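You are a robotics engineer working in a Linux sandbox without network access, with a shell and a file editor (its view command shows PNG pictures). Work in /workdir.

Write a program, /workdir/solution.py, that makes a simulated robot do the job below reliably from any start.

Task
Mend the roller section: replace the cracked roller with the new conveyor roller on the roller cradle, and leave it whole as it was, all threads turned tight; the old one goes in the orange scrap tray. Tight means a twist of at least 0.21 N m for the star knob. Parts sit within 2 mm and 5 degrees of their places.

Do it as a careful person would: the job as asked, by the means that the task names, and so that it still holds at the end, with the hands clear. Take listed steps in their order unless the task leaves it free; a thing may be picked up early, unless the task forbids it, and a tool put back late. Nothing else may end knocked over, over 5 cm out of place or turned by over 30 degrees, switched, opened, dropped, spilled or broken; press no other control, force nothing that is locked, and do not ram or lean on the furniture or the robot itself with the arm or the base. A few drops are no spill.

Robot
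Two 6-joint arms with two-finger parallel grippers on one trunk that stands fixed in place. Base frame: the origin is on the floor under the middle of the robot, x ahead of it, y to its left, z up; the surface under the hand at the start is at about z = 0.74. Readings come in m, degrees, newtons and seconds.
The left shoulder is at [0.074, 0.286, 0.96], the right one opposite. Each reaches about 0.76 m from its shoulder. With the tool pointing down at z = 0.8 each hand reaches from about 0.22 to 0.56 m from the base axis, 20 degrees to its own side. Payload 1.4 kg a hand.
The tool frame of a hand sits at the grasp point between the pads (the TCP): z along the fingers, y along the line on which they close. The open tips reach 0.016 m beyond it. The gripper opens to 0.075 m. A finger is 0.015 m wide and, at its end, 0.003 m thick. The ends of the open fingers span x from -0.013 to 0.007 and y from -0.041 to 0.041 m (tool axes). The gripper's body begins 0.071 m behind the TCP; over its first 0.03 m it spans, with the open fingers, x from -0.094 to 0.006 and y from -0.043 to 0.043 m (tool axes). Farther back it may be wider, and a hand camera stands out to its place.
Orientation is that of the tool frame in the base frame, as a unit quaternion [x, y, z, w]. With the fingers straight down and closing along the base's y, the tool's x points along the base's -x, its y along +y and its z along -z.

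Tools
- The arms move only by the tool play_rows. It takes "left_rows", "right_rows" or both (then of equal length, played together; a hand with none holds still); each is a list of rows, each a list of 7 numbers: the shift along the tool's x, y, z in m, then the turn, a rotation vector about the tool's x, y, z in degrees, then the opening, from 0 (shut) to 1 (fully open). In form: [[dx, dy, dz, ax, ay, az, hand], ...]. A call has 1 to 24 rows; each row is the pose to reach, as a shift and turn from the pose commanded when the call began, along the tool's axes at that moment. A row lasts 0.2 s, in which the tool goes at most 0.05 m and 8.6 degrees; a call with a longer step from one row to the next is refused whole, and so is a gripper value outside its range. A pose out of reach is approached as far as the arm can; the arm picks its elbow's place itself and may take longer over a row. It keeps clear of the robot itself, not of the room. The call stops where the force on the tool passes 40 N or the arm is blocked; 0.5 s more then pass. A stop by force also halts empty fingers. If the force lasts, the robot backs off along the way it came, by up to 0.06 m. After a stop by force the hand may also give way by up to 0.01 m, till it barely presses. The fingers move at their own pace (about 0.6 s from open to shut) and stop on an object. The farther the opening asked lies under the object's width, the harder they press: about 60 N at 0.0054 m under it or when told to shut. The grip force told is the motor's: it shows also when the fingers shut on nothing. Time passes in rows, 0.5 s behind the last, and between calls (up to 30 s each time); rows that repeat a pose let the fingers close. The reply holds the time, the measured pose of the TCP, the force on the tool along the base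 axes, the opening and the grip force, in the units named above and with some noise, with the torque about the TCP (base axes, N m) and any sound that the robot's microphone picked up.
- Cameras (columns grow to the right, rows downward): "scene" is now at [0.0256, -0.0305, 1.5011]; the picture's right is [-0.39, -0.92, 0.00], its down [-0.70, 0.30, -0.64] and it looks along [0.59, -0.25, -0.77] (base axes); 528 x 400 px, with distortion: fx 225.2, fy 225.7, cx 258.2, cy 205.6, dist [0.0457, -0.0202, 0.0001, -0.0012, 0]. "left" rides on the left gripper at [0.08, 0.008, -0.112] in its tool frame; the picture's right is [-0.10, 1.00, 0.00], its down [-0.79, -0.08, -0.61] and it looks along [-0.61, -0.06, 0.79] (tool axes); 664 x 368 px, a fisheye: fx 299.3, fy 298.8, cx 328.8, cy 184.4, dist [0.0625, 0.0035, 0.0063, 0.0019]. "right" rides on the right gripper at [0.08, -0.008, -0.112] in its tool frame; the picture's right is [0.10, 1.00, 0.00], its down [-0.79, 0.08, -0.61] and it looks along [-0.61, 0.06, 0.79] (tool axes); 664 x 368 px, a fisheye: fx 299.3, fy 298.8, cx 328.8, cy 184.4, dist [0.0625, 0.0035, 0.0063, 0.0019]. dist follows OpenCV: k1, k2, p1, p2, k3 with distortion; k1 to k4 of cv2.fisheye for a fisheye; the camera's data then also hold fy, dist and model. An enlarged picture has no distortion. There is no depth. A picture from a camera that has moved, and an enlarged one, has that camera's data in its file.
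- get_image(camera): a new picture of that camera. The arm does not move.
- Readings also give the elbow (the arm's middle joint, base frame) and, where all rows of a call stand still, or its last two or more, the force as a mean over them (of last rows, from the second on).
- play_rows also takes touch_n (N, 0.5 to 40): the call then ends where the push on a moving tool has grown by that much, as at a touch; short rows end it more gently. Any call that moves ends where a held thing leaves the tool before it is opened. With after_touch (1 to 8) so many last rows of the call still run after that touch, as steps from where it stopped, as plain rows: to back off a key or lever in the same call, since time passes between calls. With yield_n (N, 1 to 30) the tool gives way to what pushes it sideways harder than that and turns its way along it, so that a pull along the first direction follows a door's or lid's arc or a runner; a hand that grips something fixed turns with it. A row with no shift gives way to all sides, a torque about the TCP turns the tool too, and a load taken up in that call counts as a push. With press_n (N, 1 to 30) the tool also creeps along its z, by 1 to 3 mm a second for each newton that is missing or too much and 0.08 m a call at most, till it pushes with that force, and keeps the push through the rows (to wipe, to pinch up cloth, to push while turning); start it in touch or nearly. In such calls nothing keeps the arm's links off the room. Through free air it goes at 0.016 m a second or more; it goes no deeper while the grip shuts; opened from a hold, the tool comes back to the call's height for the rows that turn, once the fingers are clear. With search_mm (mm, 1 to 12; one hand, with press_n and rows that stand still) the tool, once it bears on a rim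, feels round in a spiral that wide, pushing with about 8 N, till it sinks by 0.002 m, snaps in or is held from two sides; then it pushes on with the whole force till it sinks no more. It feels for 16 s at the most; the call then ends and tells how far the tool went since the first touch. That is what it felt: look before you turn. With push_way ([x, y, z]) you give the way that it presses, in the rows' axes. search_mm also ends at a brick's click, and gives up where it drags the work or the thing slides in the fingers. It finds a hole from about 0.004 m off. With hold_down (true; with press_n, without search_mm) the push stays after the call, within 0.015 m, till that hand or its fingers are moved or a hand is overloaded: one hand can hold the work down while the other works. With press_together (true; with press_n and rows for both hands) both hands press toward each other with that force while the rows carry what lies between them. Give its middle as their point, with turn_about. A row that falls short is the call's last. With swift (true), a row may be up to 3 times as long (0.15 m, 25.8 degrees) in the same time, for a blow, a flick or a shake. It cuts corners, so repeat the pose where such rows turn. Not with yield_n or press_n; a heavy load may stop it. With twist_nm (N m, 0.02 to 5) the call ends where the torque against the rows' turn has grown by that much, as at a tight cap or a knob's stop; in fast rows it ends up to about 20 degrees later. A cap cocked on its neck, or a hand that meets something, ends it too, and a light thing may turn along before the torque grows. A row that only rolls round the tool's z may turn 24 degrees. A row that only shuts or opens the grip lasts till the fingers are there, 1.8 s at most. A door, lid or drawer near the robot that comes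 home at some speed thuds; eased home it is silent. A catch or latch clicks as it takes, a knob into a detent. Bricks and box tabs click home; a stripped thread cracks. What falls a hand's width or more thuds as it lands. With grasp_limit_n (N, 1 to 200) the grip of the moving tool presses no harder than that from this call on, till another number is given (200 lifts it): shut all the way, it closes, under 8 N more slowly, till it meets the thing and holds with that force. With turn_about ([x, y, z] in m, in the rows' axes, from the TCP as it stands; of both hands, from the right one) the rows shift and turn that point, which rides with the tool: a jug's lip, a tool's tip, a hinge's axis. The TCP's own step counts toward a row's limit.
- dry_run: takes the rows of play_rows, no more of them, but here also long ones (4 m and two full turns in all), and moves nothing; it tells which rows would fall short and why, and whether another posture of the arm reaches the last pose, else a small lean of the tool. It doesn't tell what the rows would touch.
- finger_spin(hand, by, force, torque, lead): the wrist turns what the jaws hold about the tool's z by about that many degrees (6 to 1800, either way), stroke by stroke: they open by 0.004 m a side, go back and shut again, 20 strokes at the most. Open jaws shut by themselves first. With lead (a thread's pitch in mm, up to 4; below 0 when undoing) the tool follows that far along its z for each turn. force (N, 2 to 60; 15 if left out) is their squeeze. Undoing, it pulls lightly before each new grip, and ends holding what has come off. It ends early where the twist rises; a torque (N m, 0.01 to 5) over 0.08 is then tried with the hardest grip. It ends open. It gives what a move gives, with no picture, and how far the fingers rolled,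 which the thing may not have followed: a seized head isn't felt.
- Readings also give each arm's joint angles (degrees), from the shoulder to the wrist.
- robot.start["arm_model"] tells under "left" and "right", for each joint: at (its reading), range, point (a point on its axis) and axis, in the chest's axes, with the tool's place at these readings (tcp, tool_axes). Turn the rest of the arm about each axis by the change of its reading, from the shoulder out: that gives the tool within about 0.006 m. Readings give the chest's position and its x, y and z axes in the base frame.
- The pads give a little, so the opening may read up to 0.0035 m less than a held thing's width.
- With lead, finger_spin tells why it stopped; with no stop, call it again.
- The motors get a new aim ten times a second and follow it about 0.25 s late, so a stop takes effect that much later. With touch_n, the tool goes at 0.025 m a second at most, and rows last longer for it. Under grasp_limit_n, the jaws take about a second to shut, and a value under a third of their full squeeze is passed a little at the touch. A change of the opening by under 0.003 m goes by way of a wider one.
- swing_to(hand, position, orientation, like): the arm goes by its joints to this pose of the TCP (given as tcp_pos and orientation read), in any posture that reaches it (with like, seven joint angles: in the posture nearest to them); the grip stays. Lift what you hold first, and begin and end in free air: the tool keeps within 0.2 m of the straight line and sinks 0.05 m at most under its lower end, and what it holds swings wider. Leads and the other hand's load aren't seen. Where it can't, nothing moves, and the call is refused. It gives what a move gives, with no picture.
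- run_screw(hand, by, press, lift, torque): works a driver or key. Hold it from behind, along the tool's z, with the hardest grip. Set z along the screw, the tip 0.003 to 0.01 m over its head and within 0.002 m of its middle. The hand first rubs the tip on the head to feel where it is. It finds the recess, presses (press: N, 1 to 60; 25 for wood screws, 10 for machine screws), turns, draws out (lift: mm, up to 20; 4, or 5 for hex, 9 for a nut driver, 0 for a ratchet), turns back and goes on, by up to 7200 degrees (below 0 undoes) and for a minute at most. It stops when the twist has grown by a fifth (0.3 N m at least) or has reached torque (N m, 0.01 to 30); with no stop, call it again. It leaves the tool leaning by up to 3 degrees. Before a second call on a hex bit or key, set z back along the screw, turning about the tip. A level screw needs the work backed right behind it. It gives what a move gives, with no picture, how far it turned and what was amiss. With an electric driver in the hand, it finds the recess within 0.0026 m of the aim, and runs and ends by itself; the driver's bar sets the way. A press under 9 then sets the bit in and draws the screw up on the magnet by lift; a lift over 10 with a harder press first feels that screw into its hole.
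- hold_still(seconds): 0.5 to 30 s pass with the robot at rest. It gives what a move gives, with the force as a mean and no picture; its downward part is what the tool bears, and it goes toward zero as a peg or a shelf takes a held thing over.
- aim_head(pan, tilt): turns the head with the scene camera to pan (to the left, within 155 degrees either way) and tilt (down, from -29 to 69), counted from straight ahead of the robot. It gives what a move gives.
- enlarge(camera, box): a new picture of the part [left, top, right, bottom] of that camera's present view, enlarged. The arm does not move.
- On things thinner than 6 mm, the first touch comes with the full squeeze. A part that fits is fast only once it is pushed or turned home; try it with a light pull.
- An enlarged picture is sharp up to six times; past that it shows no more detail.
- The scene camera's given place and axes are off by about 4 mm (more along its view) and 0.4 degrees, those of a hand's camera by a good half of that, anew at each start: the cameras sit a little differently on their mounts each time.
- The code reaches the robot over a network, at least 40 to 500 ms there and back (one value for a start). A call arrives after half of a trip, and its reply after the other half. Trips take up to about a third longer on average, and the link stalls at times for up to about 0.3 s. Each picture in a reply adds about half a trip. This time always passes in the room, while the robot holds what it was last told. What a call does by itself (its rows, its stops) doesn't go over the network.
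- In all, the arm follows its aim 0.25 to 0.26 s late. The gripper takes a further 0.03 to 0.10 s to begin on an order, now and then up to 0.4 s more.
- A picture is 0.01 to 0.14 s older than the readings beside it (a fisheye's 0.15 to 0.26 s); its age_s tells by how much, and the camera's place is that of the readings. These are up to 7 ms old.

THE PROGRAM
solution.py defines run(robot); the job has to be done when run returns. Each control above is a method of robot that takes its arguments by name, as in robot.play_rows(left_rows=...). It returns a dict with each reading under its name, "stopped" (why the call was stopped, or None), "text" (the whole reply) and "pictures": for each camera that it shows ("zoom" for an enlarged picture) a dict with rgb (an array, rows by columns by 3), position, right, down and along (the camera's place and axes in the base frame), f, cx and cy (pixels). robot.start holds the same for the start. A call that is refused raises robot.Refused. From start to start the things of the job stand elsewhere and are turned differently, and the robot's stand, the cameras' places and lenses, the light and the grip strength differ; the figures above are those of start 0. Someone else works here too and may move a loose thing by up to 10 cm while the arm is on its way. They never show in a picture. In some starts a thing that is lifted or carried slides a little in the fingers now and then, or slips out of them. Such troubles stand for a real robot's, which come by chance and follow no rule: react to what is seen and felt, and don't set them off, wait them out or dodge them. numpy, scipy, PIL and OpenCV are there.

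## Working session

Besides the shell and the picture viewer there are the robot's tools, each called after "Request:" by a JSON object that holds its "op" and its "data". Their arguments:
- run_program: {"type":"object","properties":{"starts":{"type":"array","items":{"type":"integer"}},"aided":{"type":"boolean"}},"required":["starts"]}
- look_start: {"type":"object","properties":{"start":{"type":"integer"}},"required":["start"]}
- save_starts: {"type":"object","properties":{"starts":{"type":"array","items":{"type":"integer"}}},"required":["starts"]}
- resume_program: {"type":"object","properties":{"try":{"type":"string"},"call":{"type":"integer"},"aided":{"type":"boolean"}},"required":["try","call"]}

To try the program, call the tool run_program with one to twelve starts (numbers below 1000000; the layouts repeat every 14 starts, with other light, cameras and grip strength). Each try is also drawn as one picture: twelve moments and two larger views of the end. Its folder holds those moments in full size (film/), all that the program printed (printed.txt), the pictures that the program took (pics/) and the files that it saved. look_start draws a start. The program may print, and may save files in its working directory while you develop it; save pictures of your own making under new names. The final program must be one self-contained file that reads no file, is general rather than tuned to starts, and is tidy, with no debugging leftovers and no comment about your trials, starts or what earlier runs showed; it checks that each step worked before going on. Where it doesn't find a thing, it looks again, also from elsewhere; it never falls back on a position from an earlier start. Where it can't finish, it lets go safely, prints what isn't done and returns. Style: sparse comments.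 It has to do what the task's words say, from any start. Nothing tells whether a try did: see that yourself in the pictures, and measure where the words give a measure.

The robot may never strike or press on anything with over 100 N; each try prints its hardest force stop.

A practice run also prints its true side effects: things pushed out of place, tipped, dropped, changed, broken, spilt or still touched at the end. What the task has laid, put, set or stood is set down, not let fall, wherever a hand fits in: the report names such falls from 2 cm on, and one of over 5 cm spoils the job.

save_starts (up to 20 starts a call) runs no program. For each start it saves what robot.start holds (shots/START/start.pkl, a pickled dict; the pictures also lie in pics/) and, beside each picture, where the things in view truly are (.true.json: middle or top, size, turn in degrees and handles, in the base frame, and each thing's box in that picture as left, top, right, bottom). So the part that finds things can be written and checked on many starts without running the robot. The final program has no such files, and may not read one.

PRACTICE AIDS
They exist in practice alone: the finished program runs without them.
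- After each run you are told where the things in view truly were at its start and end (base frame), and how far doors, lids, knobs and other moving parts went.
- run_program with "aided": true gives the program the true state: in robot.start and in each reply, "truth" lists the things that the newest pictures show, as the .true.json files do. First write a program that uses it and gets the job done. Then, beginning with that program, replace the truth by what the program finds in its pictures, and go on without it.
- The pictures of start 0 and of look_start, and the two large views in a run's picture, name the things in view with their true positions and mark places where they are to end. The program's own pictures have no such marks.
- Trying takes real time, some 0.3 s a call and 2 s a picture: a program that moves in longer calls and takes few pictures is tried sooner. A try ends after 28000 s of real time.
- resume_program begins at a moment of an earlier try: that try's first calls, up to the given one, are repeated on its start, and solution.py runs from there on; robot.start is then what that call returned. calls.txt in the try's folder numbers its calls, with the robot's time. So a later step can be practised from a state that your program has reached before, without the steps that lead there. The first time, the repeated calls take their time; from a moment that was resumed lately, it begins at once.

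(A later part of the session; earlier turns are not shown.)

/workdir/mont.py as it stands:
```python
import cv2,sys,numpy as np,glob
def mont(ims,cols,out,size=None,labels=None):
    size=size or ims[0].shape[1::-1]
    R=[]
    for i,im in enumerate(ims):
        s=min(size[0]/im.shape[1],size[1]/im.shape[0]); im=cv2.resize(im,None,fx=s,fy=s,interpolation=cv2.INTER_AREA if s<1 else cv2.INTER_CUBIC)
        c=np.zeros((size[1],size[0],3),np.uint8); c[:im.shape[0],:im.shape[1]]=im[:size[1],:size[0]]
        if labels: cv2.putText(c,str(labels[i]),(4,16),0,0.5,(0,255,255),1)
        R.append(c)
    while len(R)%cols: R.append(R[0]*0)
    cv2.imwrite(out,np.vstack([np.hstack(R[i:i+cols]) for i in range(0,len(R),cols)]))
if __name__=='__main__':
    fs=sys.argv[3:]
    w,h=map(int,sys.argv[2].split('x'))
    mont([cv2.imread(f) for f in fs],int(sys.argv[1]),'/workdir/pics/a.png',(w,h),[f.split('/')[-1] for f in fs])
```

Request:
{"op": "run_program", "data": {"starts": [69,70,71,72,73,74,75,76,77,78,79,80], "aided": false}}

```text
start 69: the program ran to its end; ended at 802 s after 467 calls; force stops 0; side effects: none; picture: runs/033_start69/film.png
truly, at the start (base frame, m): conveyor roller middle [0.515, 0.027, 0.785], turned -90.0 degrees; conveyor roller middle [0.515, -0.024, 0.785], turned -90.0 degrees; conveyor roller middle [0.515, -0.075, 0.785], turned -90.0 degrees; conveyor roller middle [0.55, -0.308, 0.752], turned 110.0 degrees; conveyor roller middle [0.515, -0.176, 0.785], turned -90.0 degrees; conveyor roller middle [0.515, -0.227, 0.785], turned -90.0 degrees; guide rail middle [0.455, -0.1, 0.8], turned -90.0 degrees; guide rail middle [0.575, -0.1, 0.8], turned -90.0 degrees; star knob middle [0.455, -0.1, 0.82], turned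 -90.0 degrees; star knob middle [0.575, -0.1, 0.82], turned -90.0 degrees; cracked roller middle [0.515, -0.125, 0.785], turned -90.0 degrees; orange scrap tray top [0.515, 0.21, 0.744], turned -90.0 degrees; bearing box middle [0.24, 0.06, 0.757], turned -95.0 degrees; photo eye box middle [0.28, -0.36, 0.755], turned -98.0 degrees; scrap tray middle [0.515, 0.21, 0.757], turned -90.0 degrees; roller cradle middle [0.515, -0.4, 0.749], turned -90.0 degrees
truly, at the end (base frame, m): conveyor roller middle [0.515, 0.027, 0.785], turned -90.0 degrees; conveyor roller middle [0.515, -0.024, 0.785], turned -90.0 degrees; conveyor roller middle [0.515, -0.075, 0.785], turned -90.0 degrees; conveyor roller middle [0.516, -0.125, 0.785], turned 90.0 degrees; conveyor roller middle [0.515, -0.176, 0.785], turned -90.0 degrees; conveyor roller middle [0.515, -0.227, 0.785], turned -90.0 degrees; guide rail middle [0.455, -0.1, 0.8], turned -90.0 degrees; guide rail middle [0.575, -0.1, 0.8], turned -90.0 degrees; star knob middle [0.455, -0.1, 0.82], turned 11.0 degrees; star knob middle [0.575, -0.1, 0.82], turned -122.0 degrees; cracked roller middle [0.518, 0.209, 0.756], turned -90.0 degrees; orange scrap tray top [0.515, 0.21, 0.744], turned -90.0 degrees; photo eye box middle [0.28, -0.36, 0.755], turned -98.0 degrees

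start 70: the program ran to its end; ended at 721 s after 447 calls; force stops 0; side effects: none; picture: runs/033_start70/film.png
truly, at the start (base frame, m): conveyor roller middle [0.515, -0.073, 0.785], turned -90.0 degrees; conveyor roller middle [0.515, -0.124, 0.785], turned -90.0 degrees; conveyor roller middle [0.515, -0.175, 0.785], turned -90.0 degrees; conveyor roller middle [0.3, -0.313, 0.753], turned 175.0 degrees; conveyor roller middle [0.515, -0.276, 0.785], turned -90.0 degrees; conveyor roller middle [0.515, -0.327, 0.785], turned -90.0 degrees; guide rail middle [0.455, -0.2, 0.8], turned -90.0 degrees; guide rail middle [0.575, -0.2, 0.8], turned -90.0 degrees; star knob middle [0.455, -0.2, 0.82], turned -90.0 degrees; star knob middle [0.575, -0.2, 0.82], turned -90.0 degrees; cracked roller middle [0.515, -0.225, 0.785], turned -90.0 degrees; orange scrap tray top [0.515, 0.11, 0.744], turned -90.0 degrees; bearing box middle [0.24, -0.04, 0.757], turned -95.0 degrees; photo eye box middle [0.28, -0.46, 0.755], turned -98.0 degrees; scrap tray middle [0.515, 0.11, 0.757], turned -90.0 degrees; roller cradle middle [0.515, -0.5, 0.749], turned -90.0 degrees
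truly, at the end (base frame, m): conveyor roller middle [0.515, -0.073, 0.785], turned -90.0 degrees; conveyor roller middle [0.515, -0.124, 0.785], turned -90.0 degrees; conveyor roller middle [0.515, -0.175, 0.785], turned -90.0 degrees; conveyor roller middle [0.516, -0.225, 0.785], turned -90.0 degrees; conveyor roller middle [0.515, -0.276, 0.785], turned -90.0 degrees; conveyor roller middle [0.515, -0.327, 0.785], turned -90.0 degrees; guide rail middle [0.455, -0.2, 0.8], turned -90.0 degrees; guide rail middle [0.575, -0.2, 0.8], turned -90.0 degrees; star knob middle [0.455, -0.2, 0.82], turned 24.0 degrees; star knob middle [0.575, -0.2, 0.82], turned -122.0 degrees; cracked roller middle [0.515, 0.11, 0.756], turned 90.0 degrees; orange scrap tray top [0.515, 0.109, 0.744], turned -90.0 degrees; photo eye box middle [0.28, -0.46, 0.755], turned -98.0 degrees

start 71: the program ran to its end; ended at 731 s after 426 calls; force stops 0; side effects: none; picture: runs/033_start71/film.png
truly, at the start (base frame, m): conveyor roller middle [0.515, -0.023, 0.785], turned -90.0 degrees; conveyor roller middle [0.515, -0.074, 0.785], turned -90.0 degrees; conveyor roller middle [0.515, -0.125, 0.785], turned -90.0 degrees; conveyor roller middle [0.662, -0.376, 0.752], turned -171.0 degrees; conveyor roller middle [0.515, -0.226, 0.785], turned -90.0 degrees; conveyor roller middle [0.515, -0.277, 0.785], turned -90.0 degrees; guide rail middle [0.455, -0.15, 0.8], turned -90.0 degrees; guide rail middle [0.575, -0.15, 0.8], turned -90.0 degrees; star knob middle [0.455, -0.15, 0.82], turned -90.0 degrees; star knob middle [0.575, -0.15, 0.82], turned -90.0 degrees; cracked roller middle [0.515, -0.175, 0.785], turned -90.0 degrees; orange scrap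 tray top [0.515, 0.16, 0.744], turned -90.0 degrees; bearing box middle [0.24, 0.01, 0.757], turned -95.0 degrees; photo eye box middle [0.28, -0.41, 0.755], turned -98.0 degrees; scrap tray middle [0.515, 0.16, 0.757], turned -90.0 degrees; roller cradle middle [0.515, -0.45, 0.749], turned -90.0 degrees
truly, at the end (base frame, m): conveyor roller middle [0.515, -0.023, 0.785], turned -90.0 degrees; conveyor roller middle [0.515, -0.074, 0.785], turned -90.0 degrees; conveyor roller middle [0.515, -0.125, 0.785], turned -90.0 degrees; conveyor roller middle [0.516, -0.175, 0.785], turned -90.0 degrees; conveyor roller middle [0.515, -0.226, 0.785], turned -90.0 degrees; conveyor roller middle [0.515, -0.277, 0.785], turned -90.0 degrees; guide rail middle [0.455, -0.15, 0.8], turned -90.0 degrees; guide rail middle [0.575, -0.15, 0.8], turned -90.0 degrees; star knob middle [0.455, -0.15, 0.82], turned 19.0 degrees; star knob middle [0.575, -0.15, 0.82], turned -127.0 degrees; cracked roller middle [0.514, 0.16, 0.757], turned -90.0 degrees; orange scrap tray top [0.515, 0.16, 0.744], turned -90.0 degrees; photo eye box middle [0.28, -0.41, 0.755], turned -98.0 degrees

start 72: the program ran to its end; ended at 712 s after 458 calls; force stops 0; side effects: none; picture: runs/033_start72/film.png
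truly, at the start (base frame, m): conveyor roller middle [0.515, 0.027, 0.785], turned -90.0 degrees; conveyor roller middle [0.515, -0.024, 0.785], turned -90.0 degrees; conveyor roller middle [0.515, -0.075, 0.785], turned -90.0 degrees; conveyor roller middle [0.382, -0.305, 0.752], turned 167.0 degrees; conveyor roller middle [0.515, -0.176, 0.785], turned -90.0 degrees; conveyor roller middle [0.515, -0.227, 0.785], turned -90.0 degrees; guide rail middle [0.455, -0.1, 0.8], turned -90.0 degrees; guide rail middle [0.575, -0.1, 0.8], turned -90.0 degrees; star knob middle [0.455, -0.1, 0.82], turned -90.0 degrees; star knob middle [0.575, -0.1, 0.82], turned -90.0 degrees; cracked roller middle [0.515, -0.125, 0.785], turned -90.0 degrees; orange scrap tray top [0.515, 0.21, 0.744], turned -90.0 degrees; bearing box middle [0.24, 0.06, 0.757], turned -95.0 degrees; photo eye box middle [0.28, -0.36, 0.755], turned -98.0 degrees; scrap tray middle [0.515, 0.21, 0.757], turned -90.0 degrees; roller cradle middle [0.515, -0.4, 0.749], turned -90.0 degrees
truly, at the end (base frame, m): conveyor roller middle [0.515, 0.027, 0.785], turned -90.0 degrees; conveyor roller middle [0.515, -0.024, 0.785], turned -90.0 degrees; conveyor roller middle [0.515, -0.075, 0.785], turned -90.0 degrees; conveyor roller middle [0.516, -0.125, 0.785], turned 90.0 degrees; conveyor roller middle [0.515, -0.176, 0.785], turned -90.0 degrees; conveyor roller middle [0.515, -0.227, 0.785], turned -90.0 degrees; guide rail middle [0.455, -0.101, 0.8], turned -90.0 degrees; guide rail middle [0.575, -0.1, 0.8], turned -90.0 degrees; star knob middle [0.455, -0.1, 0.82], turned 12.0 degrees; star knob middle [0.575, -0.1, 0.82], turned -127.0 degrees; cracked roller middle [0.513, 0.209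, 0.756], turned -90.0 degrees; orange scrap tray top [0.515, 0.21, 0.744], turned -90.0 degrees; photo eye box middle [0.28, -0.36, 0.755], turned -98.0 degrees

start 73: the program ran to its end; ended at 838 s after 575 calls; force stops 0; side effects: none; picture: runs/033_start73/film.png
truly, at the start (base frame, m): conveyor roller middle [0.515, -0.073, 0.785], turned -90.0 degrees; conveyor roller middle [0.515, -0.124, 0.785], turned -90.0 degrees; conveyor roller middle [0.515, -0.175, 0.785], turned -90.0 degrees; conveyor roller middle [0.522, -0.602, 0.752], turned -45.0 degrees; conveyor roller middle [0.515, -0.276, 0.785], turned -90.0 degrees; conveyor roller middle [0.515, -0.327, 0.785], turned -90.0 degrees; guide rail middle [0.455, -0.2, 0.8], turned -90.0 degrees; guide rail middle [0.575, -0.2, 0.8], turned -90.0 degrees; star knob middle [0.455, -0.2, 0.82], turned -90.0 degrees; star knob middle [0.575, -0.2, 0.82], turned -90.0 degrees; cracked roller middle [0.515, -0.225, 0.785], turned -90.0 degrees; orange scrap tray top [0.515, 0.11, 0.744], turned -90.0 degrees; bearing box middle [0.24, -0.04, 0.757], turned -95.0 degrees; photo eye box middle [0.28, -0.46, 0.755], turned -98.0 degrees; scrap tray middle [0.515, 0.11, 0.757], turned -90.0 degrees; roller cradle middle [0.515, -0.5, 0.749], turned -90.0 degrees
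truly, at the end (base frame, m): conveyor roller middle [0.515, -0.073, 0.785], turned -90.0 degrees; conveyor roller middle [0.515, -0.124, 0.785], turned -90.0 degrees; conveyor roller middle [0.515, -0.175, 0.785], turned -90.0 degrees; conveyor roller middle [0.515, -0.225, 0.785], turned 90.0 degrees; conveyor roller middle [0.515, -0.276, 0.785], turned -90.0 degrees; conveyor roller middle [0.515, -0.327, 0.785], turned -90.0 degrees; guide rail middle [0.455, -0.199, 0.8], turned -90.0 degrees; guide rail middle [0.575, -0.2, 0.8], turned -90.0 degrees; star knob middle [0.455, -0.2, 0.82], turned 23.0 degrees; star knob middle [0.575, -0.2, 0.82], turned -119.0 degrees; cracked roller middle [0.516, 0.109, 0.756], turned -90.0 degrees; orange scrap tray top [0.515, 0.11, 0.744], turned -90.0 degrees; photo eye box middle [0.28, -0.46, 0.755], turned -98.0 degrees

start 74: the program ran to its end; ended at 861 s after 480 calls; force stops 0; side effects: none; picture: runs/033_start74/film.png
truly, at the start (base frame, m): conveyor roller middle [0.515, -0.073, 0.785], turned -90.0 degrees; conveyor roller middle [0.515, -0.124, 0.785], turned -90.0 degrees; conveyor roller middle [0.515, -0.175, 0.785], turned -90.0 degrees; conveyor roller middle [0.64, -0.361, 0.752], turned -179.0 degrees; conveyor roller middle [0.515, -0.276, 0.785], turned -90.0 degrees; conveyor roller middle [0.515, -0.327, 0.785], turned -90.0 degrees; guide rail middle [0.455, -0.2, 0.8], turned -90.0 degrees; guide rail middle [0.575, -0.2, 0.8], turned -90.0 degrees; star knob middle [0.455, -0.2, 0.82], turned -90.0 degrees; star knob middle [0.575, -0.2, 0.82], turned -90.0 degrees; cracked roller middle [0.515, -0.225, 0.785], turned -90.0 degrees; orange scrap tray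 top [0.515, 0.11, 0.744], turned -90.0 degrees; bearing box middle [0.24, -0.04, 0.757], turned -95.0 degrees; photo eye box middle [0.28, -0.46, 0.755], turned -98.0 degrees; scrap tray middle [0.515, 0.11, 0.757], turned -90.0 degrees; roller cradle middle [0.515, -0.5, 0.749], turned -90.0 degrees
truly, at the end (base frame, m): conveyor roller middle [0.515, -0.073, 0.785], turned -90.0 degrees; conveyor roller middle [0.515, -0.124, 0.785], turned -90.0 degrees; conveyor roller middle [0.515, -0.175, 0.785], turned -90.0 degrees; conveyor roller middle [0.516, -0.225, 0.785], turned 90.0 degrees; conveyor roller middle [0.515, -0.276, 0.785], turned -90.0 degrees; conveyor roller middle [0.515, -0.327, 0.785], turned -90.0 degrees; guide rail middle [0.455, -0.2, 0.8], turned -90.0 degrees; guide rail middle [0.575, -0.2, 0.8], turned -90.0 degrees; star knob middle [0.455, -0.2, 0.82], turned 13.0 degrees; star knob middle [0.575, -0.2, 0.82], turned -125.0 degrees; cracked roller middle [0.517, 0.109, 0.756], turned -90.0 degrees; orange scrap tray top [0.515, 0.11, 0.744], turned -90.0 degrees; photo eye box middle [0.28, -0.46, 0.755], turned -98.0 degrees

start 75: the program ran to its end; ended at 758 s after 508 calls; force stops 0; side effects: none; picture: runs/033_start75/film.png
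truly, at the start (base frame, m): conveyor roller middle [0.515, 0.027, 0.785], turned -90.0 degrees; conveyor roller middle [0.515, -0.024, 0.785], turned -90.0 degrees; conveyor roller middle [0.515, -0.075, 0.785], turned -90.0 degrees; conveyor roller middle [0.328, -0.141, 0.752], turned 19.0 degrees; conveyor roller middle [0.515, -0.176, 0.785], turned -90.0 degrees; conveyor roller middle [0.515, -0.227, 0.785], turned -90.0 degrees; guide rail middle [0.455, -0.1, 0.8], turned -90.0 degrees; guide rail middle [0.575, -0.1, 0.8], turned -90.0 degrees; star knob middle [0.455, -0.1, 0.82], turned -90.0 degrees; star knob middle [0.575, -0.1, 0.82], turned -90.0 degrees; cracked roller middle [0.515, -0.125, 0.785], turned -90.0 degrees; orange scrap tray top [0.515, 0.21, 0.744], turned -90.0 degrees; bearing box middle [0.24, 0.06, 0.757], turned -95.0 degrees; photo eye box middle [0.28, -0.36, 0.755], turned -98.0 degrees; scrap tray middle [0.515, 0.21, 0.757], turned -90.0 degrees; roller cradle middle [0.515, -0.4, 0.749], turned -90.0 degrees
truly, at the end (base frame, m): conveyor roller middle [0.515, 0.027, 0.785], turned -90.0 degrees; conveyor roller middle [0.515, -0.024, 0.785], turned -90.0 degrees; conveyor roller middle [0.515, -0.075, 0.785], turned -90.0 degrees; conveyor roller middle [0.515, -0.125, 0.785], turned -90.0 degrees; conveyor roller middle [0.515, -0.176, 0.785], turned -90.0 degrees; conveyor roller middle [0.515, -0.227, 0.785], turned -90.0 degrees; guide rail middle [0.455, -0.1, 0.8], turned -90.0 degrees; guide rail middle [0.575, -0.1, 0.8], turned -90.0 degrees; star knob middle [0.455, -0.1, 0.82], turned -46.0 degrees; star knob middle [0.575, -0.1, 0.82], turned -125.0 degrees; cracked roller middle [0.519, 0.209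, 0.756], turned -90.0 degrees; orange scrap tray top [0.515, 0.21, 0.744], turned -90.0 degrees; photo eye box middle [0.28, -0.36, 0.755], turned -98.0 degrees

start 76: the program ran to its end; ended at 791 s after 473 calls; force stops 0; side effects: none; picture: runs/033_start76/film.png
truly, at the start (base frame, m): conveyor roller middle [0.515, -0.023, 0.785], turned -90.0 degrees; conveyor roller middle [0.515, -0.074, 0.785], turned -90.0 degrees; conveyor roller middle [0.515, -0.125, 0.785], turned -90.0 degrees; conveyor roller middle [0.611, -0.451, 0.752], turned 170.0 degrees; conveyor roller middle [0.515, -0.226, 0.785], turned -90.0 degrees; conveyor roller middle [0.515, -0.277, 0.785], turned -90.0 degrees; guide rail middle [0.455, -0.15, 0.8], turned -90.0 degrees; guide rail middle [0.575, -0.15, 0.8], turned -90.0 degrees; star knob middle [0.455, -0.15, 0.82], turned -90.0 degrees; star knob middle [0.575, -0.15, 0.82], turned -90.0 degrees; cracked roller middle [0.515, -0.175, 0.785], turned -90.0 degrees; orange scrap tray top [0.515, 0.16, 0.744], turned -90.0 degrees; bearing box middle [0.24, 0.01, 0.757], turned -95.0 degrees; photo eye box middle [0.28, -0.41, 0.755], turned -98.0 degrees; scrap tray middle [0.515, 0.16, 0.757], turned -90.0 degrees; roller cradle middle [0.515, -0.45, 0.749], turned -90.0 degrees
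truly, at the end (base frame, m): conveyor roller middle [0.515, -0.023, 0.785], turned -90.0 degrees; conveyor roller middle [0.515, -0.074, 0.785], turned -90.0 degrees; conveyor roller middle [0.515, -0.125, 0.785], turned -90.0 degrees; conveyor roller middle [0.516, -0.175, 0.785], turned 90.0 degrees; conveyor roller middle [0.515, -0.226, 0.785], turned -90.0 degrees; conveyor roller middle [0.515, -0.277, 0.785], turned -90.0 degrees; guide rail middle [0.455, -0.15, 0.8], turned -90.0 degrees; guide rail middle [0.575, -0.15, 0.8], turned -90.0 degrees; star knob middle [0.455, -0.15, 0.82], turned 17.0 degrees; star knob middle [0.575, -0.15, 0.82], turned -125.0 degrees; cracked roller middle [0.519, 0.159, 0.756], turned -90.0 degrees; orange scrap tray top [0.515, 0.16, 0.744], turned -90.0 degrees; photo eye box middle [0.28, -0.41, 0.755], turned -98.0 degrees

start 77: the program ran to its end; ended at 744 s after 510 calls; force stops 0; side effects: none; picture: runs/033_start77/film.png
truly, at the start (base frame, m): conveyor roller middle [0.515, 0.027, 0.785], turned -90.0 degrees; conveyor roller middle [0.515, -0.024, 0.785], turned -90.0 degrees; conveyor roller middle [0.515, -0.075, 0.785], turned -90.0 degrees; conveyor roller middle [0.671, -0.376, 0.752], turned 66.0 degrees; conveyor roller middle [0.515, -0.176, 0.785], turned -90.0 degrees; conveyor roller middle [0.515, -0.227, 0.785], turned -90.0 degrees; guide rail middle [0.455, -0.1, 0.8], turned -90.0 degrees; guide rail middle [0.575, -0.1, 0.8], turned -90.0 degrees; star knob middle [0.455, -0.1, 0.82], turned -90.0 degrees; star knob middle [0.575, -0.1, 0.82], turned -90.0 degrees; cracked roller middle [0.515, -0.125, 0.785], turned -90.0 degrees; orange scrap tray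 top [0.515, 0.21, 0.744], turned -90.0 degrees; bearing box middle [0.24, 0.06, 0.757], turned -95.0 degrees; photo eye box middle [0.28, -0.36, 0.755], turned -98.0 degrees; roller cradle middle [0.515, -0.4, 0.749], turned -90.0 degrees; scrap tray middle [0.515, 0.21, 0.757], turned -90.0 degrees
truly, at the end (base frame, m): conveyor roller middle [0.515, 0.027, 0.785], turned -90.0 degrees; conveyor roller middle [0.515, -0.024, 0.785], turned -90.0 degrees; conveyor roller middle [0.515, -0.075, 0.785], turned -90.0 degrees; conveyor roller middle [0.516, -0.126, 0.785], turned 90.0 degrees; conveyor roller middle [0.515, -0.176, 0.785], turned -90.0 degrees; conveyor roller middle [0.515, -0.227, 0.785], turned -90.0 degrees; guide rail middle [0.455, -0.1, 0.8], turned -90.0 degrees; guide rail middle [0.575, -0.1, 0.8], turned -90.0 degrees; star knob middle [0.455, -0.1, 0.82], turned 12.0 degrees; star knob middle [0.575, -0.1, 0.82], turned -125.0 degrees; cracked roller middle [0.518, 0.209, 0.756], turned -90.0 degrees; orange scrap tray top [0.515, 0.21, 0.744], turned -90.0 degrees; photo eye box middle [0.28, -0.36, 0.755], turned -98.0 degrees

start 78: the program ran to its end; ended at 813 s after 430 calls; force stops 0; side effects: none; picture: runs/033_start78/film.png
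truly, at the start (base frame, m): conveyor roller middle [0.515, -0.023, 0.785], turned -90.0 degrees; conveyor roller middle [0.515, -0.074, 0.785], turned -90.0 degrees; conveyor roller middle [0.515, -0.125, 0.785], turned -90.0 degrees; conveyor roller middle [0.35, -0.205, 0.752], turned -157.0 degrees; conveyor roller middle [0.515, -0.226, 0.785], turned -90.0 degrees; conveyor roller middle [0.515, -0.277, 0.785], turned -90.0 degrees; guide rail middle [0.455, -0.15, 0.8], turned -90.0 degrees; guide rail middle [0.575, -0.15, 0.8], turned -90.0 degrees; star knob middle [0.455, -0.15, 0.82], turned -90.0 degrees; star knob middle [0.575, -0.15, 0.82], turned -90.0 degrees; cracked roller middle [0.515, -0.175, 0.785], turned -90.0 degrees; orange scrap tray top [0.515, 0.16, 0.744], turned -90.0 degrees; bearing box middle [0.24, 0.01, 0.757], turned -95.0 degrees; photo eye box middle [0.28, -0.41, 0.755], turned -98.0 degrees; scrap tray middle [0.515, 0.16, 0.757], turned -90.0 degrees; roller cradle middle [0.515, -0.45, 0.749], turned -90.0 degrees
truly, at the end (base frame, m): conveyor roller middle [0.515, -0.023, 0.785], turned -90.0 degrees; conveyor roller middle [0.515, -0.074, 0.785], turned -90.0 degrees; conveyor roller middle [0.515, -0.125, 0.785], turned -90.0 degrees; conveyor roller middle [0.516, -0.175, 0.785], turned -90.0 degrees; conveyor roller middle [0.515, -0.226, 0.785], turned -90.0 degrees; conveyor roller middle [0.515, -0.277, 0.785], turned -90.0 degrees; guide rail middle [0.455, -0.15, 0.8], turned -90.0 degrees; guide rail middle [0.575, -0.15, 0.8], turned -90.0 degrees; star knob middle [0.455, -0.15, 0.82], turned 75.0 degrees; star knob middle [0.575, -0.15, 0.82], turned -128.0 degrees; cracked roller middle [0.517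, 0.16, 0.756], turned -90.0 degrees; orange scrap tray top [0.515, 0.16, 0.744], turned -90.0 degrees; photo eye box middle [0.28, -0.41, 0.755], turned -98.0 degrees

start 79: the program ran to its end; ended at 744 s after 431 calls; force stops 0; side effects: none; picture: runs/033_start79/film.png
truly, at the start (base frame, m): conveyor roller middle [0.515, 0.027, 0.785], turned -90.0 degrees; conveyor roller middle [0.515, -0.024, 0.785], turned -90.0 degrees; conveyor roller middle [0.515, -0.075, 0.785], turned -90.0 degrees; conveyor roller middle [0.4, -0.311, 0.752], turned 59.0 degrees; conveyor roller middle [0.515, -0.176, 0.785], turned -90.0 degrees; conveyor roller middle [0.515, -0.227, 0.785], turned -90.0 degrees; guide rail middle [0.455, -0.1, 0.8], turned -90.0 degrees; guide rail middle [0.575, -0.1, 0.8], turned -90.0 degrees; star knob middle [0.455, -0.1, 0.82], turned -90.0 degrees; star knob middle [0.575, -0.1, 0.82], turned -90.0 degrees; cracked roller middle [0.515, -0.125, 0.785], turned -90.0 degrees; orange scrap tray top [0.515, 0.21, 0.744], turned -90.0 degrees; bearing box middle [0.24, 0.06, 0.757], turned -95.0 degrees; photo eye box middle [0.28, -0.36, 0.755], turned -98.0 degrees; scrap tray middle [0.515, 0.21, 0.757], turned -90.0 degrees; roller cradle middle [0.515, -0.4, 0.749], turned -90.0 degrees
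truly, at the end (base frame, m): conveyor roller middle [0.515, 0.027, 0.785], turned -90.0 degrees; conveyor roller middle [0.515, -0.024, 0.785], turned -90.0 degrees; conveyor roller middle [0.515, -0.075, 0.785], turned -90.0 degrees; conveyor roller middle [0.516, -0.125, 0.785], turned 90.0 degrees; conveyor roller middle [0.515, -0.176, 0.785], turned -90.0 degrees; conveyor roller middle [0.515, -0.227, 0.785], turned -90.0 degrees; guide rail middle [0.455, -0.1, 0.8], turned -90.0 degrees; guide rail middle [0.575, -0.1, 0.8], turned -90.0 degrees; star knob middle [0.455, -0.1, 0.82], turned 15.0 degrees; star knob middle [0.575, -0.1, 0.82], turned -122.0 degrees; cracked roller middle [0.517, 0.209, 0.756], turned -90.0 degrees; orange scrap tray top [0.515, 0.21, 0.744], turned -90.0 degrees; photo eye box middle [0.28, -0.36, 0.755], turned -98.0 degrees

start 80: the program ran to its end; ended at 697 s after 465 calls; force stops 0; side effects: none; picture: runs/033_start80/film.png
truly, at the start (base frame, m): conveyor roller middle [0.515, -0.023, 0.785], turned -90.0 degrees; conveyor roller middle [0.515, -0.074, 0.785], turned -90.0 degrees; conveyor roller middle [0.515, -0.125, 0.785], turned -90.0 degrees; conveyor roller middle [0.503, -0.568, 0.752], turned -56.0 degrees; conveyor roller middle [0.515, -0.226, 0.785], turned -90.0 degrees; conveyor roller middle [0.515, -0.277, 0.785], turned -90.0 degrees; guide rail middle [0.455, -0.15, 0.8], turned -90.0 degrees; guide rail middle [0.575, -0.15, 0.8], turned -90.0 degrees; star knob middle [0.455, -0.15, 0.82], turned -90.0 degrees; star knob middle [0.575, -0.15, 0.82], turned -90.0 degrees; cracked roller middle [0.515, -0.175, 0.785], turned -90.0 degrees; orange scrap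 tray top [0.515, 0.16, 0.744], turned -90.0 degrees; bearing box middle [0.24, 0.01, 0.757], turned -95.0 degrees; photo eye box middle [0.28, -0.41, 0.755], turned -98.0 degrees; scrap tray middle [0.515, 0.16, 0.757], turned -90.0 degrees; roller cradle middle [0.531, -0.48, 0.749], turned -54.0 degrees
truly, at the end (base frame, m): conveyor roller middle [0.515, -0.023, 0.785], turned -90.0 degrees; conveyor roller middle [0.515, -0.074, 0.785], turned -90.0 degrees; conveyor roller middle [0.515, -0.125, 0.785], turned -90.0 degrees; conveyor roller middle [0.516, -0.175, 0.785], turned -90.0 degrees; conveyor roller middle [0.515, -0.226, 0.785], turned -90.0 degrees; conveyor roller middle [0.515, -0.277, 0.785], turned -90.0 degrees; guide rail middle [0.455, -0.149, 0.8], turned -90.0 degrees; guide rail middle [0.575, -0.15, 0.8], turned -90.0 degrees; star knob middle [0.455, -0.15, 0.82], turned 20.0 degrees; star knob middle [0.575, -0.15, 0.82], turned -125.0 degrees; cracked roller middle [0.512, 0.16, 0.756], turned -90.0 degrees; orange scrap tray top [0.515, 0.16, 0.744], turned -90.0 degrees; photo eye box middle [0.28, -0.41, 0.755], turned -98.0 degrees
```

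```bash
cd /workdir && ls runs/033_start75 && for s in 69 70 71 72 73 74 75 76 77 78 79 80; do echo "== $s: printed $(wc -c < runs/033_start$s/printed.txt) bytes; $(cat runs/033_start$s/printed.txt | head -3)"; done; head -5 runs/033_start75/calls.txt | cut -c1-300; tail -30 runs/033_start75/calls.txt | cut -c1-220
```

```text
calls.txt
film
film.png
pics
printed.txt
solution.py
== 69: printed 0 bytes; 
== 70: printed 0 bytes; 
== 71: printed 0 bytes; 
== 72: printed 0 bytes; 
== 73: printed 0 bytes; 
== 74: printed 0 bytes; 
== 75: printed 0 bytes; 
== 76: printed 0 bytes; 
== 77: printed 0 bytes; 
== 78: printed 0 bytes; 
== 79: printed 0 bytes; 
== 80: printed 0 bytes; 
1 4.3 s play_rows
2 8.9 s play_rows
3 10.2 s aim_head
4 10.3 s get_image
5 11.3 s enlarge
479 722.7 s play_rows
480 724.5 s play_rows
481 725.5 s play_rows
482 725.6 s get_image
483 726.9 s play_rows
484 727.9 s play_rows
485 729.3 s play_rows
486 730.3 s play_rows
487 731.3 s play_rows
488 732.3 s play_rows
489 733.3 s play_rows
490 734.3 s play_rows
491 735.3 s play_rows
492 736.3 s play_rows
493 737.3 s play_rows
494 738.3 s play_rows
495 739.2 s play_rows
496 740.2 s play_rows
497 741.2 s play_rows
498 742.2 s play_rows
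499 743.2 s play_rows
500 744.2 s play_rows
501 745.2 s play_rows
502 746.2 s play_rows
503 747.2 s play_rows
504 748.6 s play_rows
505 750.0 s play_rows
506 751.6 s play_rows
507 755.1 s play_rows
508 757.9 s play_rows
```

View /workdir/runs/033_start75/film.png

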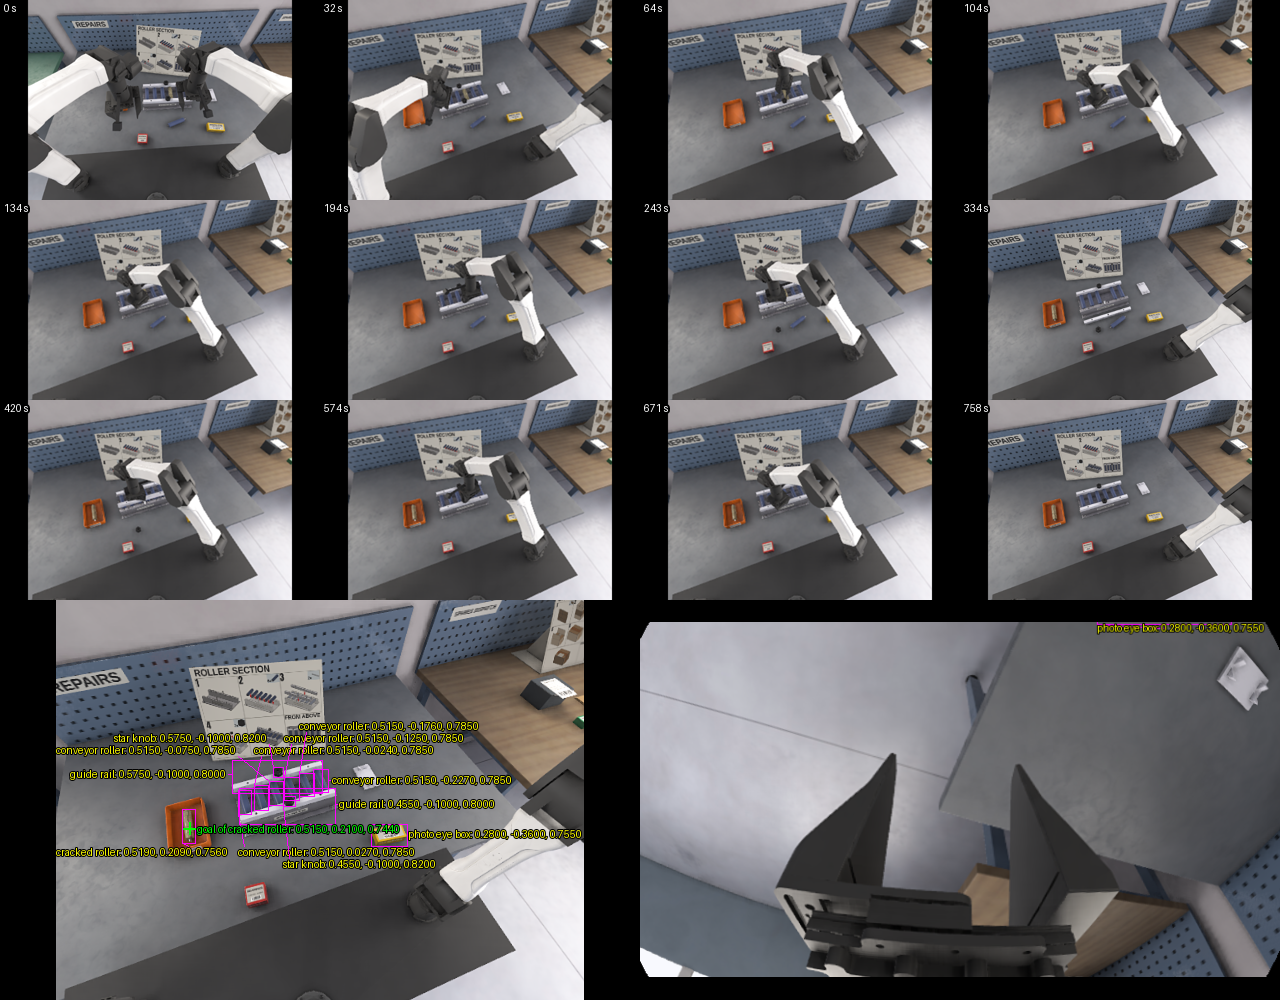

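```bash
cd /workdir && for s in 69 70 71 72 73 74 75 76 77 78 79 80; do echo "$s: $(grep aim_head runs/033_start$s/calls.txt | awk '{printf "#%s@%ss ", $1, $2}')"; done; ls runs/033_start73/pics | head -5; ls runs/033_start73/pics | wc -l; cat src/dev.py | head -60; cat show.py
```

```text
69: #3@9.5s #6@13.4s #190@342.9s #291@497.1s 
70: #3@10.2s #6@13.5s #186@327.9s 
71: #3@9.6s #6@13.1s #181@322.7s 
72: #3@9.1s #6@12.0s #189@320.6s 
73: #3@10.2s #6@13.3s #201@327.8s 
74: #4@11.8s #7@15.9s #185@353.8s 
75: #3@10.2s #6@13.2s #211@333.9s 
76: #3@9.9s #6@12.7s #182@296.8s #214@390.0s 
77: #3@9.1s #6@11.9s #186@301.1s 
78: #3@9.8s #6@13.5s #186@389.6s 
79: #3@9.8s #6@13.6s #183@333.4s 
80: #3@9.9s #6@13.0s #190@310.4s 
000_left.json
000_left.png
000_right.json
000_right.png
000_scene.json
162
import pickle as _pickle
MM_DEG = np.repeat([1000, 1 / DEG], 3)
np.set_printoptions(precision=1, suppress=True, linewidth=200, floatmode="fixed")
_DEV = {"n": 0, "t": 0, "txt": None, "pk": None, "fit": 0, "truth": None}
def dev_log(*a):
    if _DEV["txt"] is None: print(*a); return
    print("[%d %.0f]" % (_DEV["n"], _DEV["t"]), *[("%.2f" % x if isinstance(x, float) else x) for x in a], file=_DEV["txt"], flush=True)
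def dev_note(k, v):
    if _DEV["pk"]: _pickle.dump(("note", k, v), _DEV["pk"]); _DEV["pk"].flush()
def dev_pose(T):
    return "%s y%.1f p%.1f r%.1f" % (T[:3, 3] * 1000, heading(T), np.arcsin(np.clip(T[2, 0], -1, 1)) / DEG, np.arcsin(np.clip(T[2, 1], -1, 1)) / DEG)
def dev_play(h, r, base, options):
    n = h.side
    dev_log(n[0], dev_pose(h.pose @ np.diag([-1., 1, -1, 1])), "lag", diff(h.read, base) * MM_DEG, "F", h.force, "Mz %.2f" % h.moment[2],
            "w %.1f/%.0f" % (h.opening * 1000, r[n + "_grip_force"]), " ".join("%s=%s" % kv for kv in options.items()), (r["stopped"] or "")[:110],
            *[l for l in r["text"].split("\n") if "sound" in l or "heard" in l])
def dev_fit(what, view, match, model):
    _DEV["fit"] += 1
    dev_log("fit#%d" % _DEV["fit"], what, "%.2f/%d" % (match.share, match.count))
    if _DEV["pk"]:
        p, u, nn, c = visible(view, match.M, model)
        ok = np.zeros(len(u), bool)
        if len(u):
            d, w = nearest_edges(view, u, nn, c, 1.5); ok = (abs(d) < .8) & (w > .3)
        dev_note("fit", (_DEV["fit"], what, view.number, u.astype(np.float32), ok, match.M, view.pose, np.packbits(view.mask)))
class Logged:
    def __init__(s, robot):
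        s.r = robot; s.start = robot.start; s.Refused = robot.Refused
        _DEV["pk"] = open("log.pkl", "wb"); _DEV["txt"] = open("log.txt", "w")
        _pickle.dump(("start", {}, dict(robot.start)), _DEV["pk"])
    def __getattr__(s, k):
        fn = getattr(s.r, k)
        def call(**kw):
            out = fn(**kw); _DEV["n"] += 1; _DEV["t"] = out.get("t", _DEV["t"]); _DEV["truth"] = out.get("truth", _DEV["truth"])
            for p in out["pictures"].values(): p["number"] = _DEV["n"]
            _pickle.dump((k, kw, dict(out)), _DEV["pk"]); _DEV["pk"].flush()
            return out
        return call

_DROP = {}
def dev_drop(h, aims):
    """Practice only: lets the held part fall after _DROP[name][0] m of way."""
    plan = _DROP.get(h.part.name) if h.part else None
    if not plan or h.part.fitted and h.part.name != "star knob":
        h.gone = 0; return
    if h.part.fitted: h.gone = 0.008; return
    last = h.command
    for k, T in enumerate(aims):
        step = norm(T[:3, 3] - last[:3, 3]); h.gone = getattr(h, "gone", 0) + step; before, last = last, T
        if h.gone > plan[0]:
            T = nudge(before, diff(T, before) * np.clip(1 - (h.gone - plan[0]) / (step + 1e-9), 0, 1))
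            part = h.part; d = plan.pop(0); h.part = None; h.gone = 0
            if d < 1:
                h.play(aims[:k] + [T]); dev_log("DROP", part.name, dev_pose(h.held))
                h.width = OPEN * 0.8; h.play([h.command]); h.width = 0; h.part = part; h.play([h.command])
            h.part = part; return

def dev_trouble():
    import sys, traceback
    e = sys.exc_info()[1]
"""show.py RUN START [fit numbers...] -> pics/a.png ; options: c=cols w=width z=x0,y0,x1,y1 ; pN = plain picture of call N"""
import sys
from tools import *
a=sys.argv[1:]; opt=dict(x.split('=') for x in a if '=' in x); a=[x for x in a if '=' not in x]
ims=[];lab=[];cache={}
run=a[0]; cur=None
for t in a[1:]:
    if t[0]=='s':
        cur=int(t[1:]); L=load(run,cur); pics={p['number']:p['rgb'] for k,kw,o in L if k not in('note','start') for p in o['pictures'].values()}
        fits={o[0]:o for k,kw,o in L if k=='note' and kw=='fit'}; continue
    k=2
    if t[0]=='p': im=cv2.resize(pics[int(t[1:])][:,:,::-1],None,fx=k,fy=k,interpolation=cv2.INTER_CUBIC); l='s%d %s'%(cur,t)
    else:
        n,what,num,u,ok,M,pose,mask=fits[int(t)]; im=pics[num][:,:,::-1]
        m=np.unpackbits(mask)[:im.shape[0]*im.shape[1]].reshape(im.shape[:2])
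        im=cv2.resize((im*(.8+.2*m[...,None])).astype(np.uint8),None,fx=k,fy=k,interpolation=cv2.INTER_CUBIC)
        for p,g in zip(u,ok): cv2.circle(im,tuple(int(x) for x in np.rint((p+.5)*k-.5)),2,(0,255,0) if g else (0,0,255),-1)
        l='s%d #%d %s'%(cur,n,what)
    if 'z' in opt: x0,y0,x1,y1=[int(x)*k for x in opt['z'].split(',')]; im=im[y0:y1,x0:x1]
    ims.append(im); lab.append(l)
w=int(opt.get('w',600)); mont(ims,int(opt.get('c',3)),'/workdir/pics/a.png',(w,int(w*ims[0].shape[0]/ims[0].shape[1])),lab)
```

```bash
cd /workdir && sed -n '275,300p' runs/033_start69/calls.txt | tr '\n' ';'; echo; sed -n '175,225p' runs/033_start76/calls.txt | tr '\n' ';'; echo; ls runs/033_start69/pics/*.png | xargs -n1 basename | tr '\n' ' '; echo; ls runs/033_start76/pics/*.png | xargs -n1 basename | tr '\n' ' '; echo; cat tools.py | head -30
```

```text
275 471.3 s get_image;276 473.4 s play_rows;277 473.6 s get_image;278 475.4 s play_rows;279 476.6 s play_rows;280 477.8 s play_rows;281 479.4 s play_rows;282 480.6 s play_rows;283 482.2 s play_rows;284 483.7 s play_rows;285 484.0 s get_image;286 487.1 s play_rows;287 488.3 s play_rows;288 490.1 s play_rows;289 493.0 s play_rows;290 495.8 s play_rows;291 497.1 s aim_head;292 497.3 s get_image;293 500.0 s enlarge;294 501.1 s enlarge;295 503.7 s enlarge;296 508.4 s play_rows;297 511.3 s play_rows;298 514.0 s play_rows;299 514.2 s get_image;300 516.4 s play_rows;
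175 284.0 s get_image;176 285.9 s play_rows;177 287.2 s play_rows;178 288.2 s play_rows;179 289.8 s play_rows;180 292.9 s play_rows;181 295.8 s play_rows;182 296.8 s aim_head;183 296.9 s get_image;184 299.2 s enlarge;185 301.0 s enlarge;186 301.5 s enlarge;187 306.8 s enlarge;188 307.7 s enlarge;189 330.4 s play_rows;190 338.4 s play_rows;191 341.7 s play_rows;192 341.7 s get_image;193 352.0 s play_rows;194 353.8 s play_rows;195 353.8 s get_image;196 362.5 s play_rows;197 364.3 s play_rows;198 364.3 s get_image;199 366.5 s play_rows;200 367.5 s play_rows;201 368.4 s play_rows;202 369.4 s play_rows;203 370.8 s play_rows;204 371.8 s play_rows;205 372.8 s play_rows;206 374.3 s play_rows;207 375.7 s play_rows;208 375.8 s get_image;209 380.6 s play_rows;210 381.6 s play_rows;211 383.3 s play_rows;212 386.2 s play_rows;213 389.0 s play_rows;214 390.0 s aim_head;215 390.1 s get_image;216 392.3 s enlarge;217 394.1 s enlarge;218 399.6 s enlarge;219 410.0 s enlarge;220 411.0 s enlarge;221 413.7 s play_rows;222 417.8 s play_rows;223 420.2 s play_rows;224 420.3 s get_image;225 429.6 s play_rows;
000_left.png 000_right.png 000_scene.png 005_scene.png 006_zoom.png 008_scene.png 009_zoom.png 010_zoom.png 016_zoom.png 018_zoom.png 019_left.png 022_left.png 024_left.png 032_zoom.png 035_zoom.png 036_right.png 038_right.png 041_right.png 045_right.png 048_right.png 055_right.png 086_right.png 089_right.png 114_right.png 116_right.png 136_right.png 139_right.png 144_right.png 150_right.png 168_right.png 171_right.png 176_right.png 181_right.png 184_right.png 190_right.png 192_right.png 197_right.png 204_left.png 206_left.png 213_left.png 215_left.png 217_left.png 226_scene.png 227_zoom.png 228_zoom.png 229_zoom.png 230_zoom.png 231_zoom.png 236_right.png 238_right.png 245_right.png 249_right.png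 257_right.png 270_right.png 273_right.png 275_right.png 283_right.png 288_right.png 312_right.png 315_right.png 318_right.png 326_right.png 333_scene.png 334_zoom.png 335_zoom.png 336_zoom.png 340_right.png 342_right.png 350_right.png 355_right.png 369_right.png 371_right.png 407_right.png 411_right.png 444_right.png 446_right.png 458_right.png 464_right.png 468_right.png 489_right.png 492_right.png 
000_left.png 000_right.png 000_scene.png 005_scene.png 006_zoom.png 008_scene.png 009_zoom.png 010_zoom.png 016_zoom.png 018_zoom.png 019_left.png 022_left.png 024_left.png 032_zoom.png 034_zoom.png 035_right.png 038_right.png 040_right.png 044_right.png 046_right.png 052_right.png 084_right.png 111_right.png 133_right.png 136_right.png 141_right.png 147_right.png 161_right.png 163_right.png 168_right.png 174_right.png 180_right.png 182_right.png 187_right.png 194_left.png 196_left.png 202_left.png 204_left.png 206_left.png 215_scene.png 216_zoom.png 217_zoom.png 218_zoom.png 219_zoom.png 220_zoom.png 225_right.png 229_right.png 232_right.png 243_right.png 250_scene.png 251_zoom.png 252_zoom.png 253_zoom.png 254_zoom.png 255_zoom.png 260_right.png 262_right.png 269_right.png 274_right.png 278_right.png 284_right.png 296_right.png 299_right.png 301_right.png 309_right.png 315_right.png 334_right.png 337_right.png 339_right.png 346_right.png 350_right.png 364_right.png 388_right.png 419_right.png 445_right.png 457_right.png 462_right.png 466_right.png 494_right.png 
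import pickle, numpy as np, cv2, glob
from mont import mont
np.set_printoptions(precision=4,suppress=True,linewidth=200)
def load(run,s=None):
    p=glob.glob(f'/workdir/runs/{run}*/log.pkl' if s is None else f'/workdir/runs/{run}_start{s}/log.pkl')[0]
    out=[]
    with open(p,'rb') as f:
        while True:
            try: out.append(pickle.load(f))
            except EOFError: break
    return out
```

```bash
cd /workdir && cat > m2.py <<'E'
import sys, cv2
from mont import mont
ims=[];lab=[]
for a in sys.argv[2:]:
    s,n=a.split(':'); ims.append(cv2.imread(f'/workdir/runs/{sys.argv[1]}_start{s}/pics/{n}.png')); lab.append(a)
mont(ims,3,'/workdir/pics/a.png',(520,320),lab)
E
python3 m2.py 033 69:312_right 69:315_right 69:318_right 69:326_right 69:333_scene 69:334_zoom 69:335_zoom 69:336_zoom 69:340_right 76:225_right 76:229_right 76:232_right 76:243_right 76:250_scene 76:254_zoom
```

```text
(no output)
```

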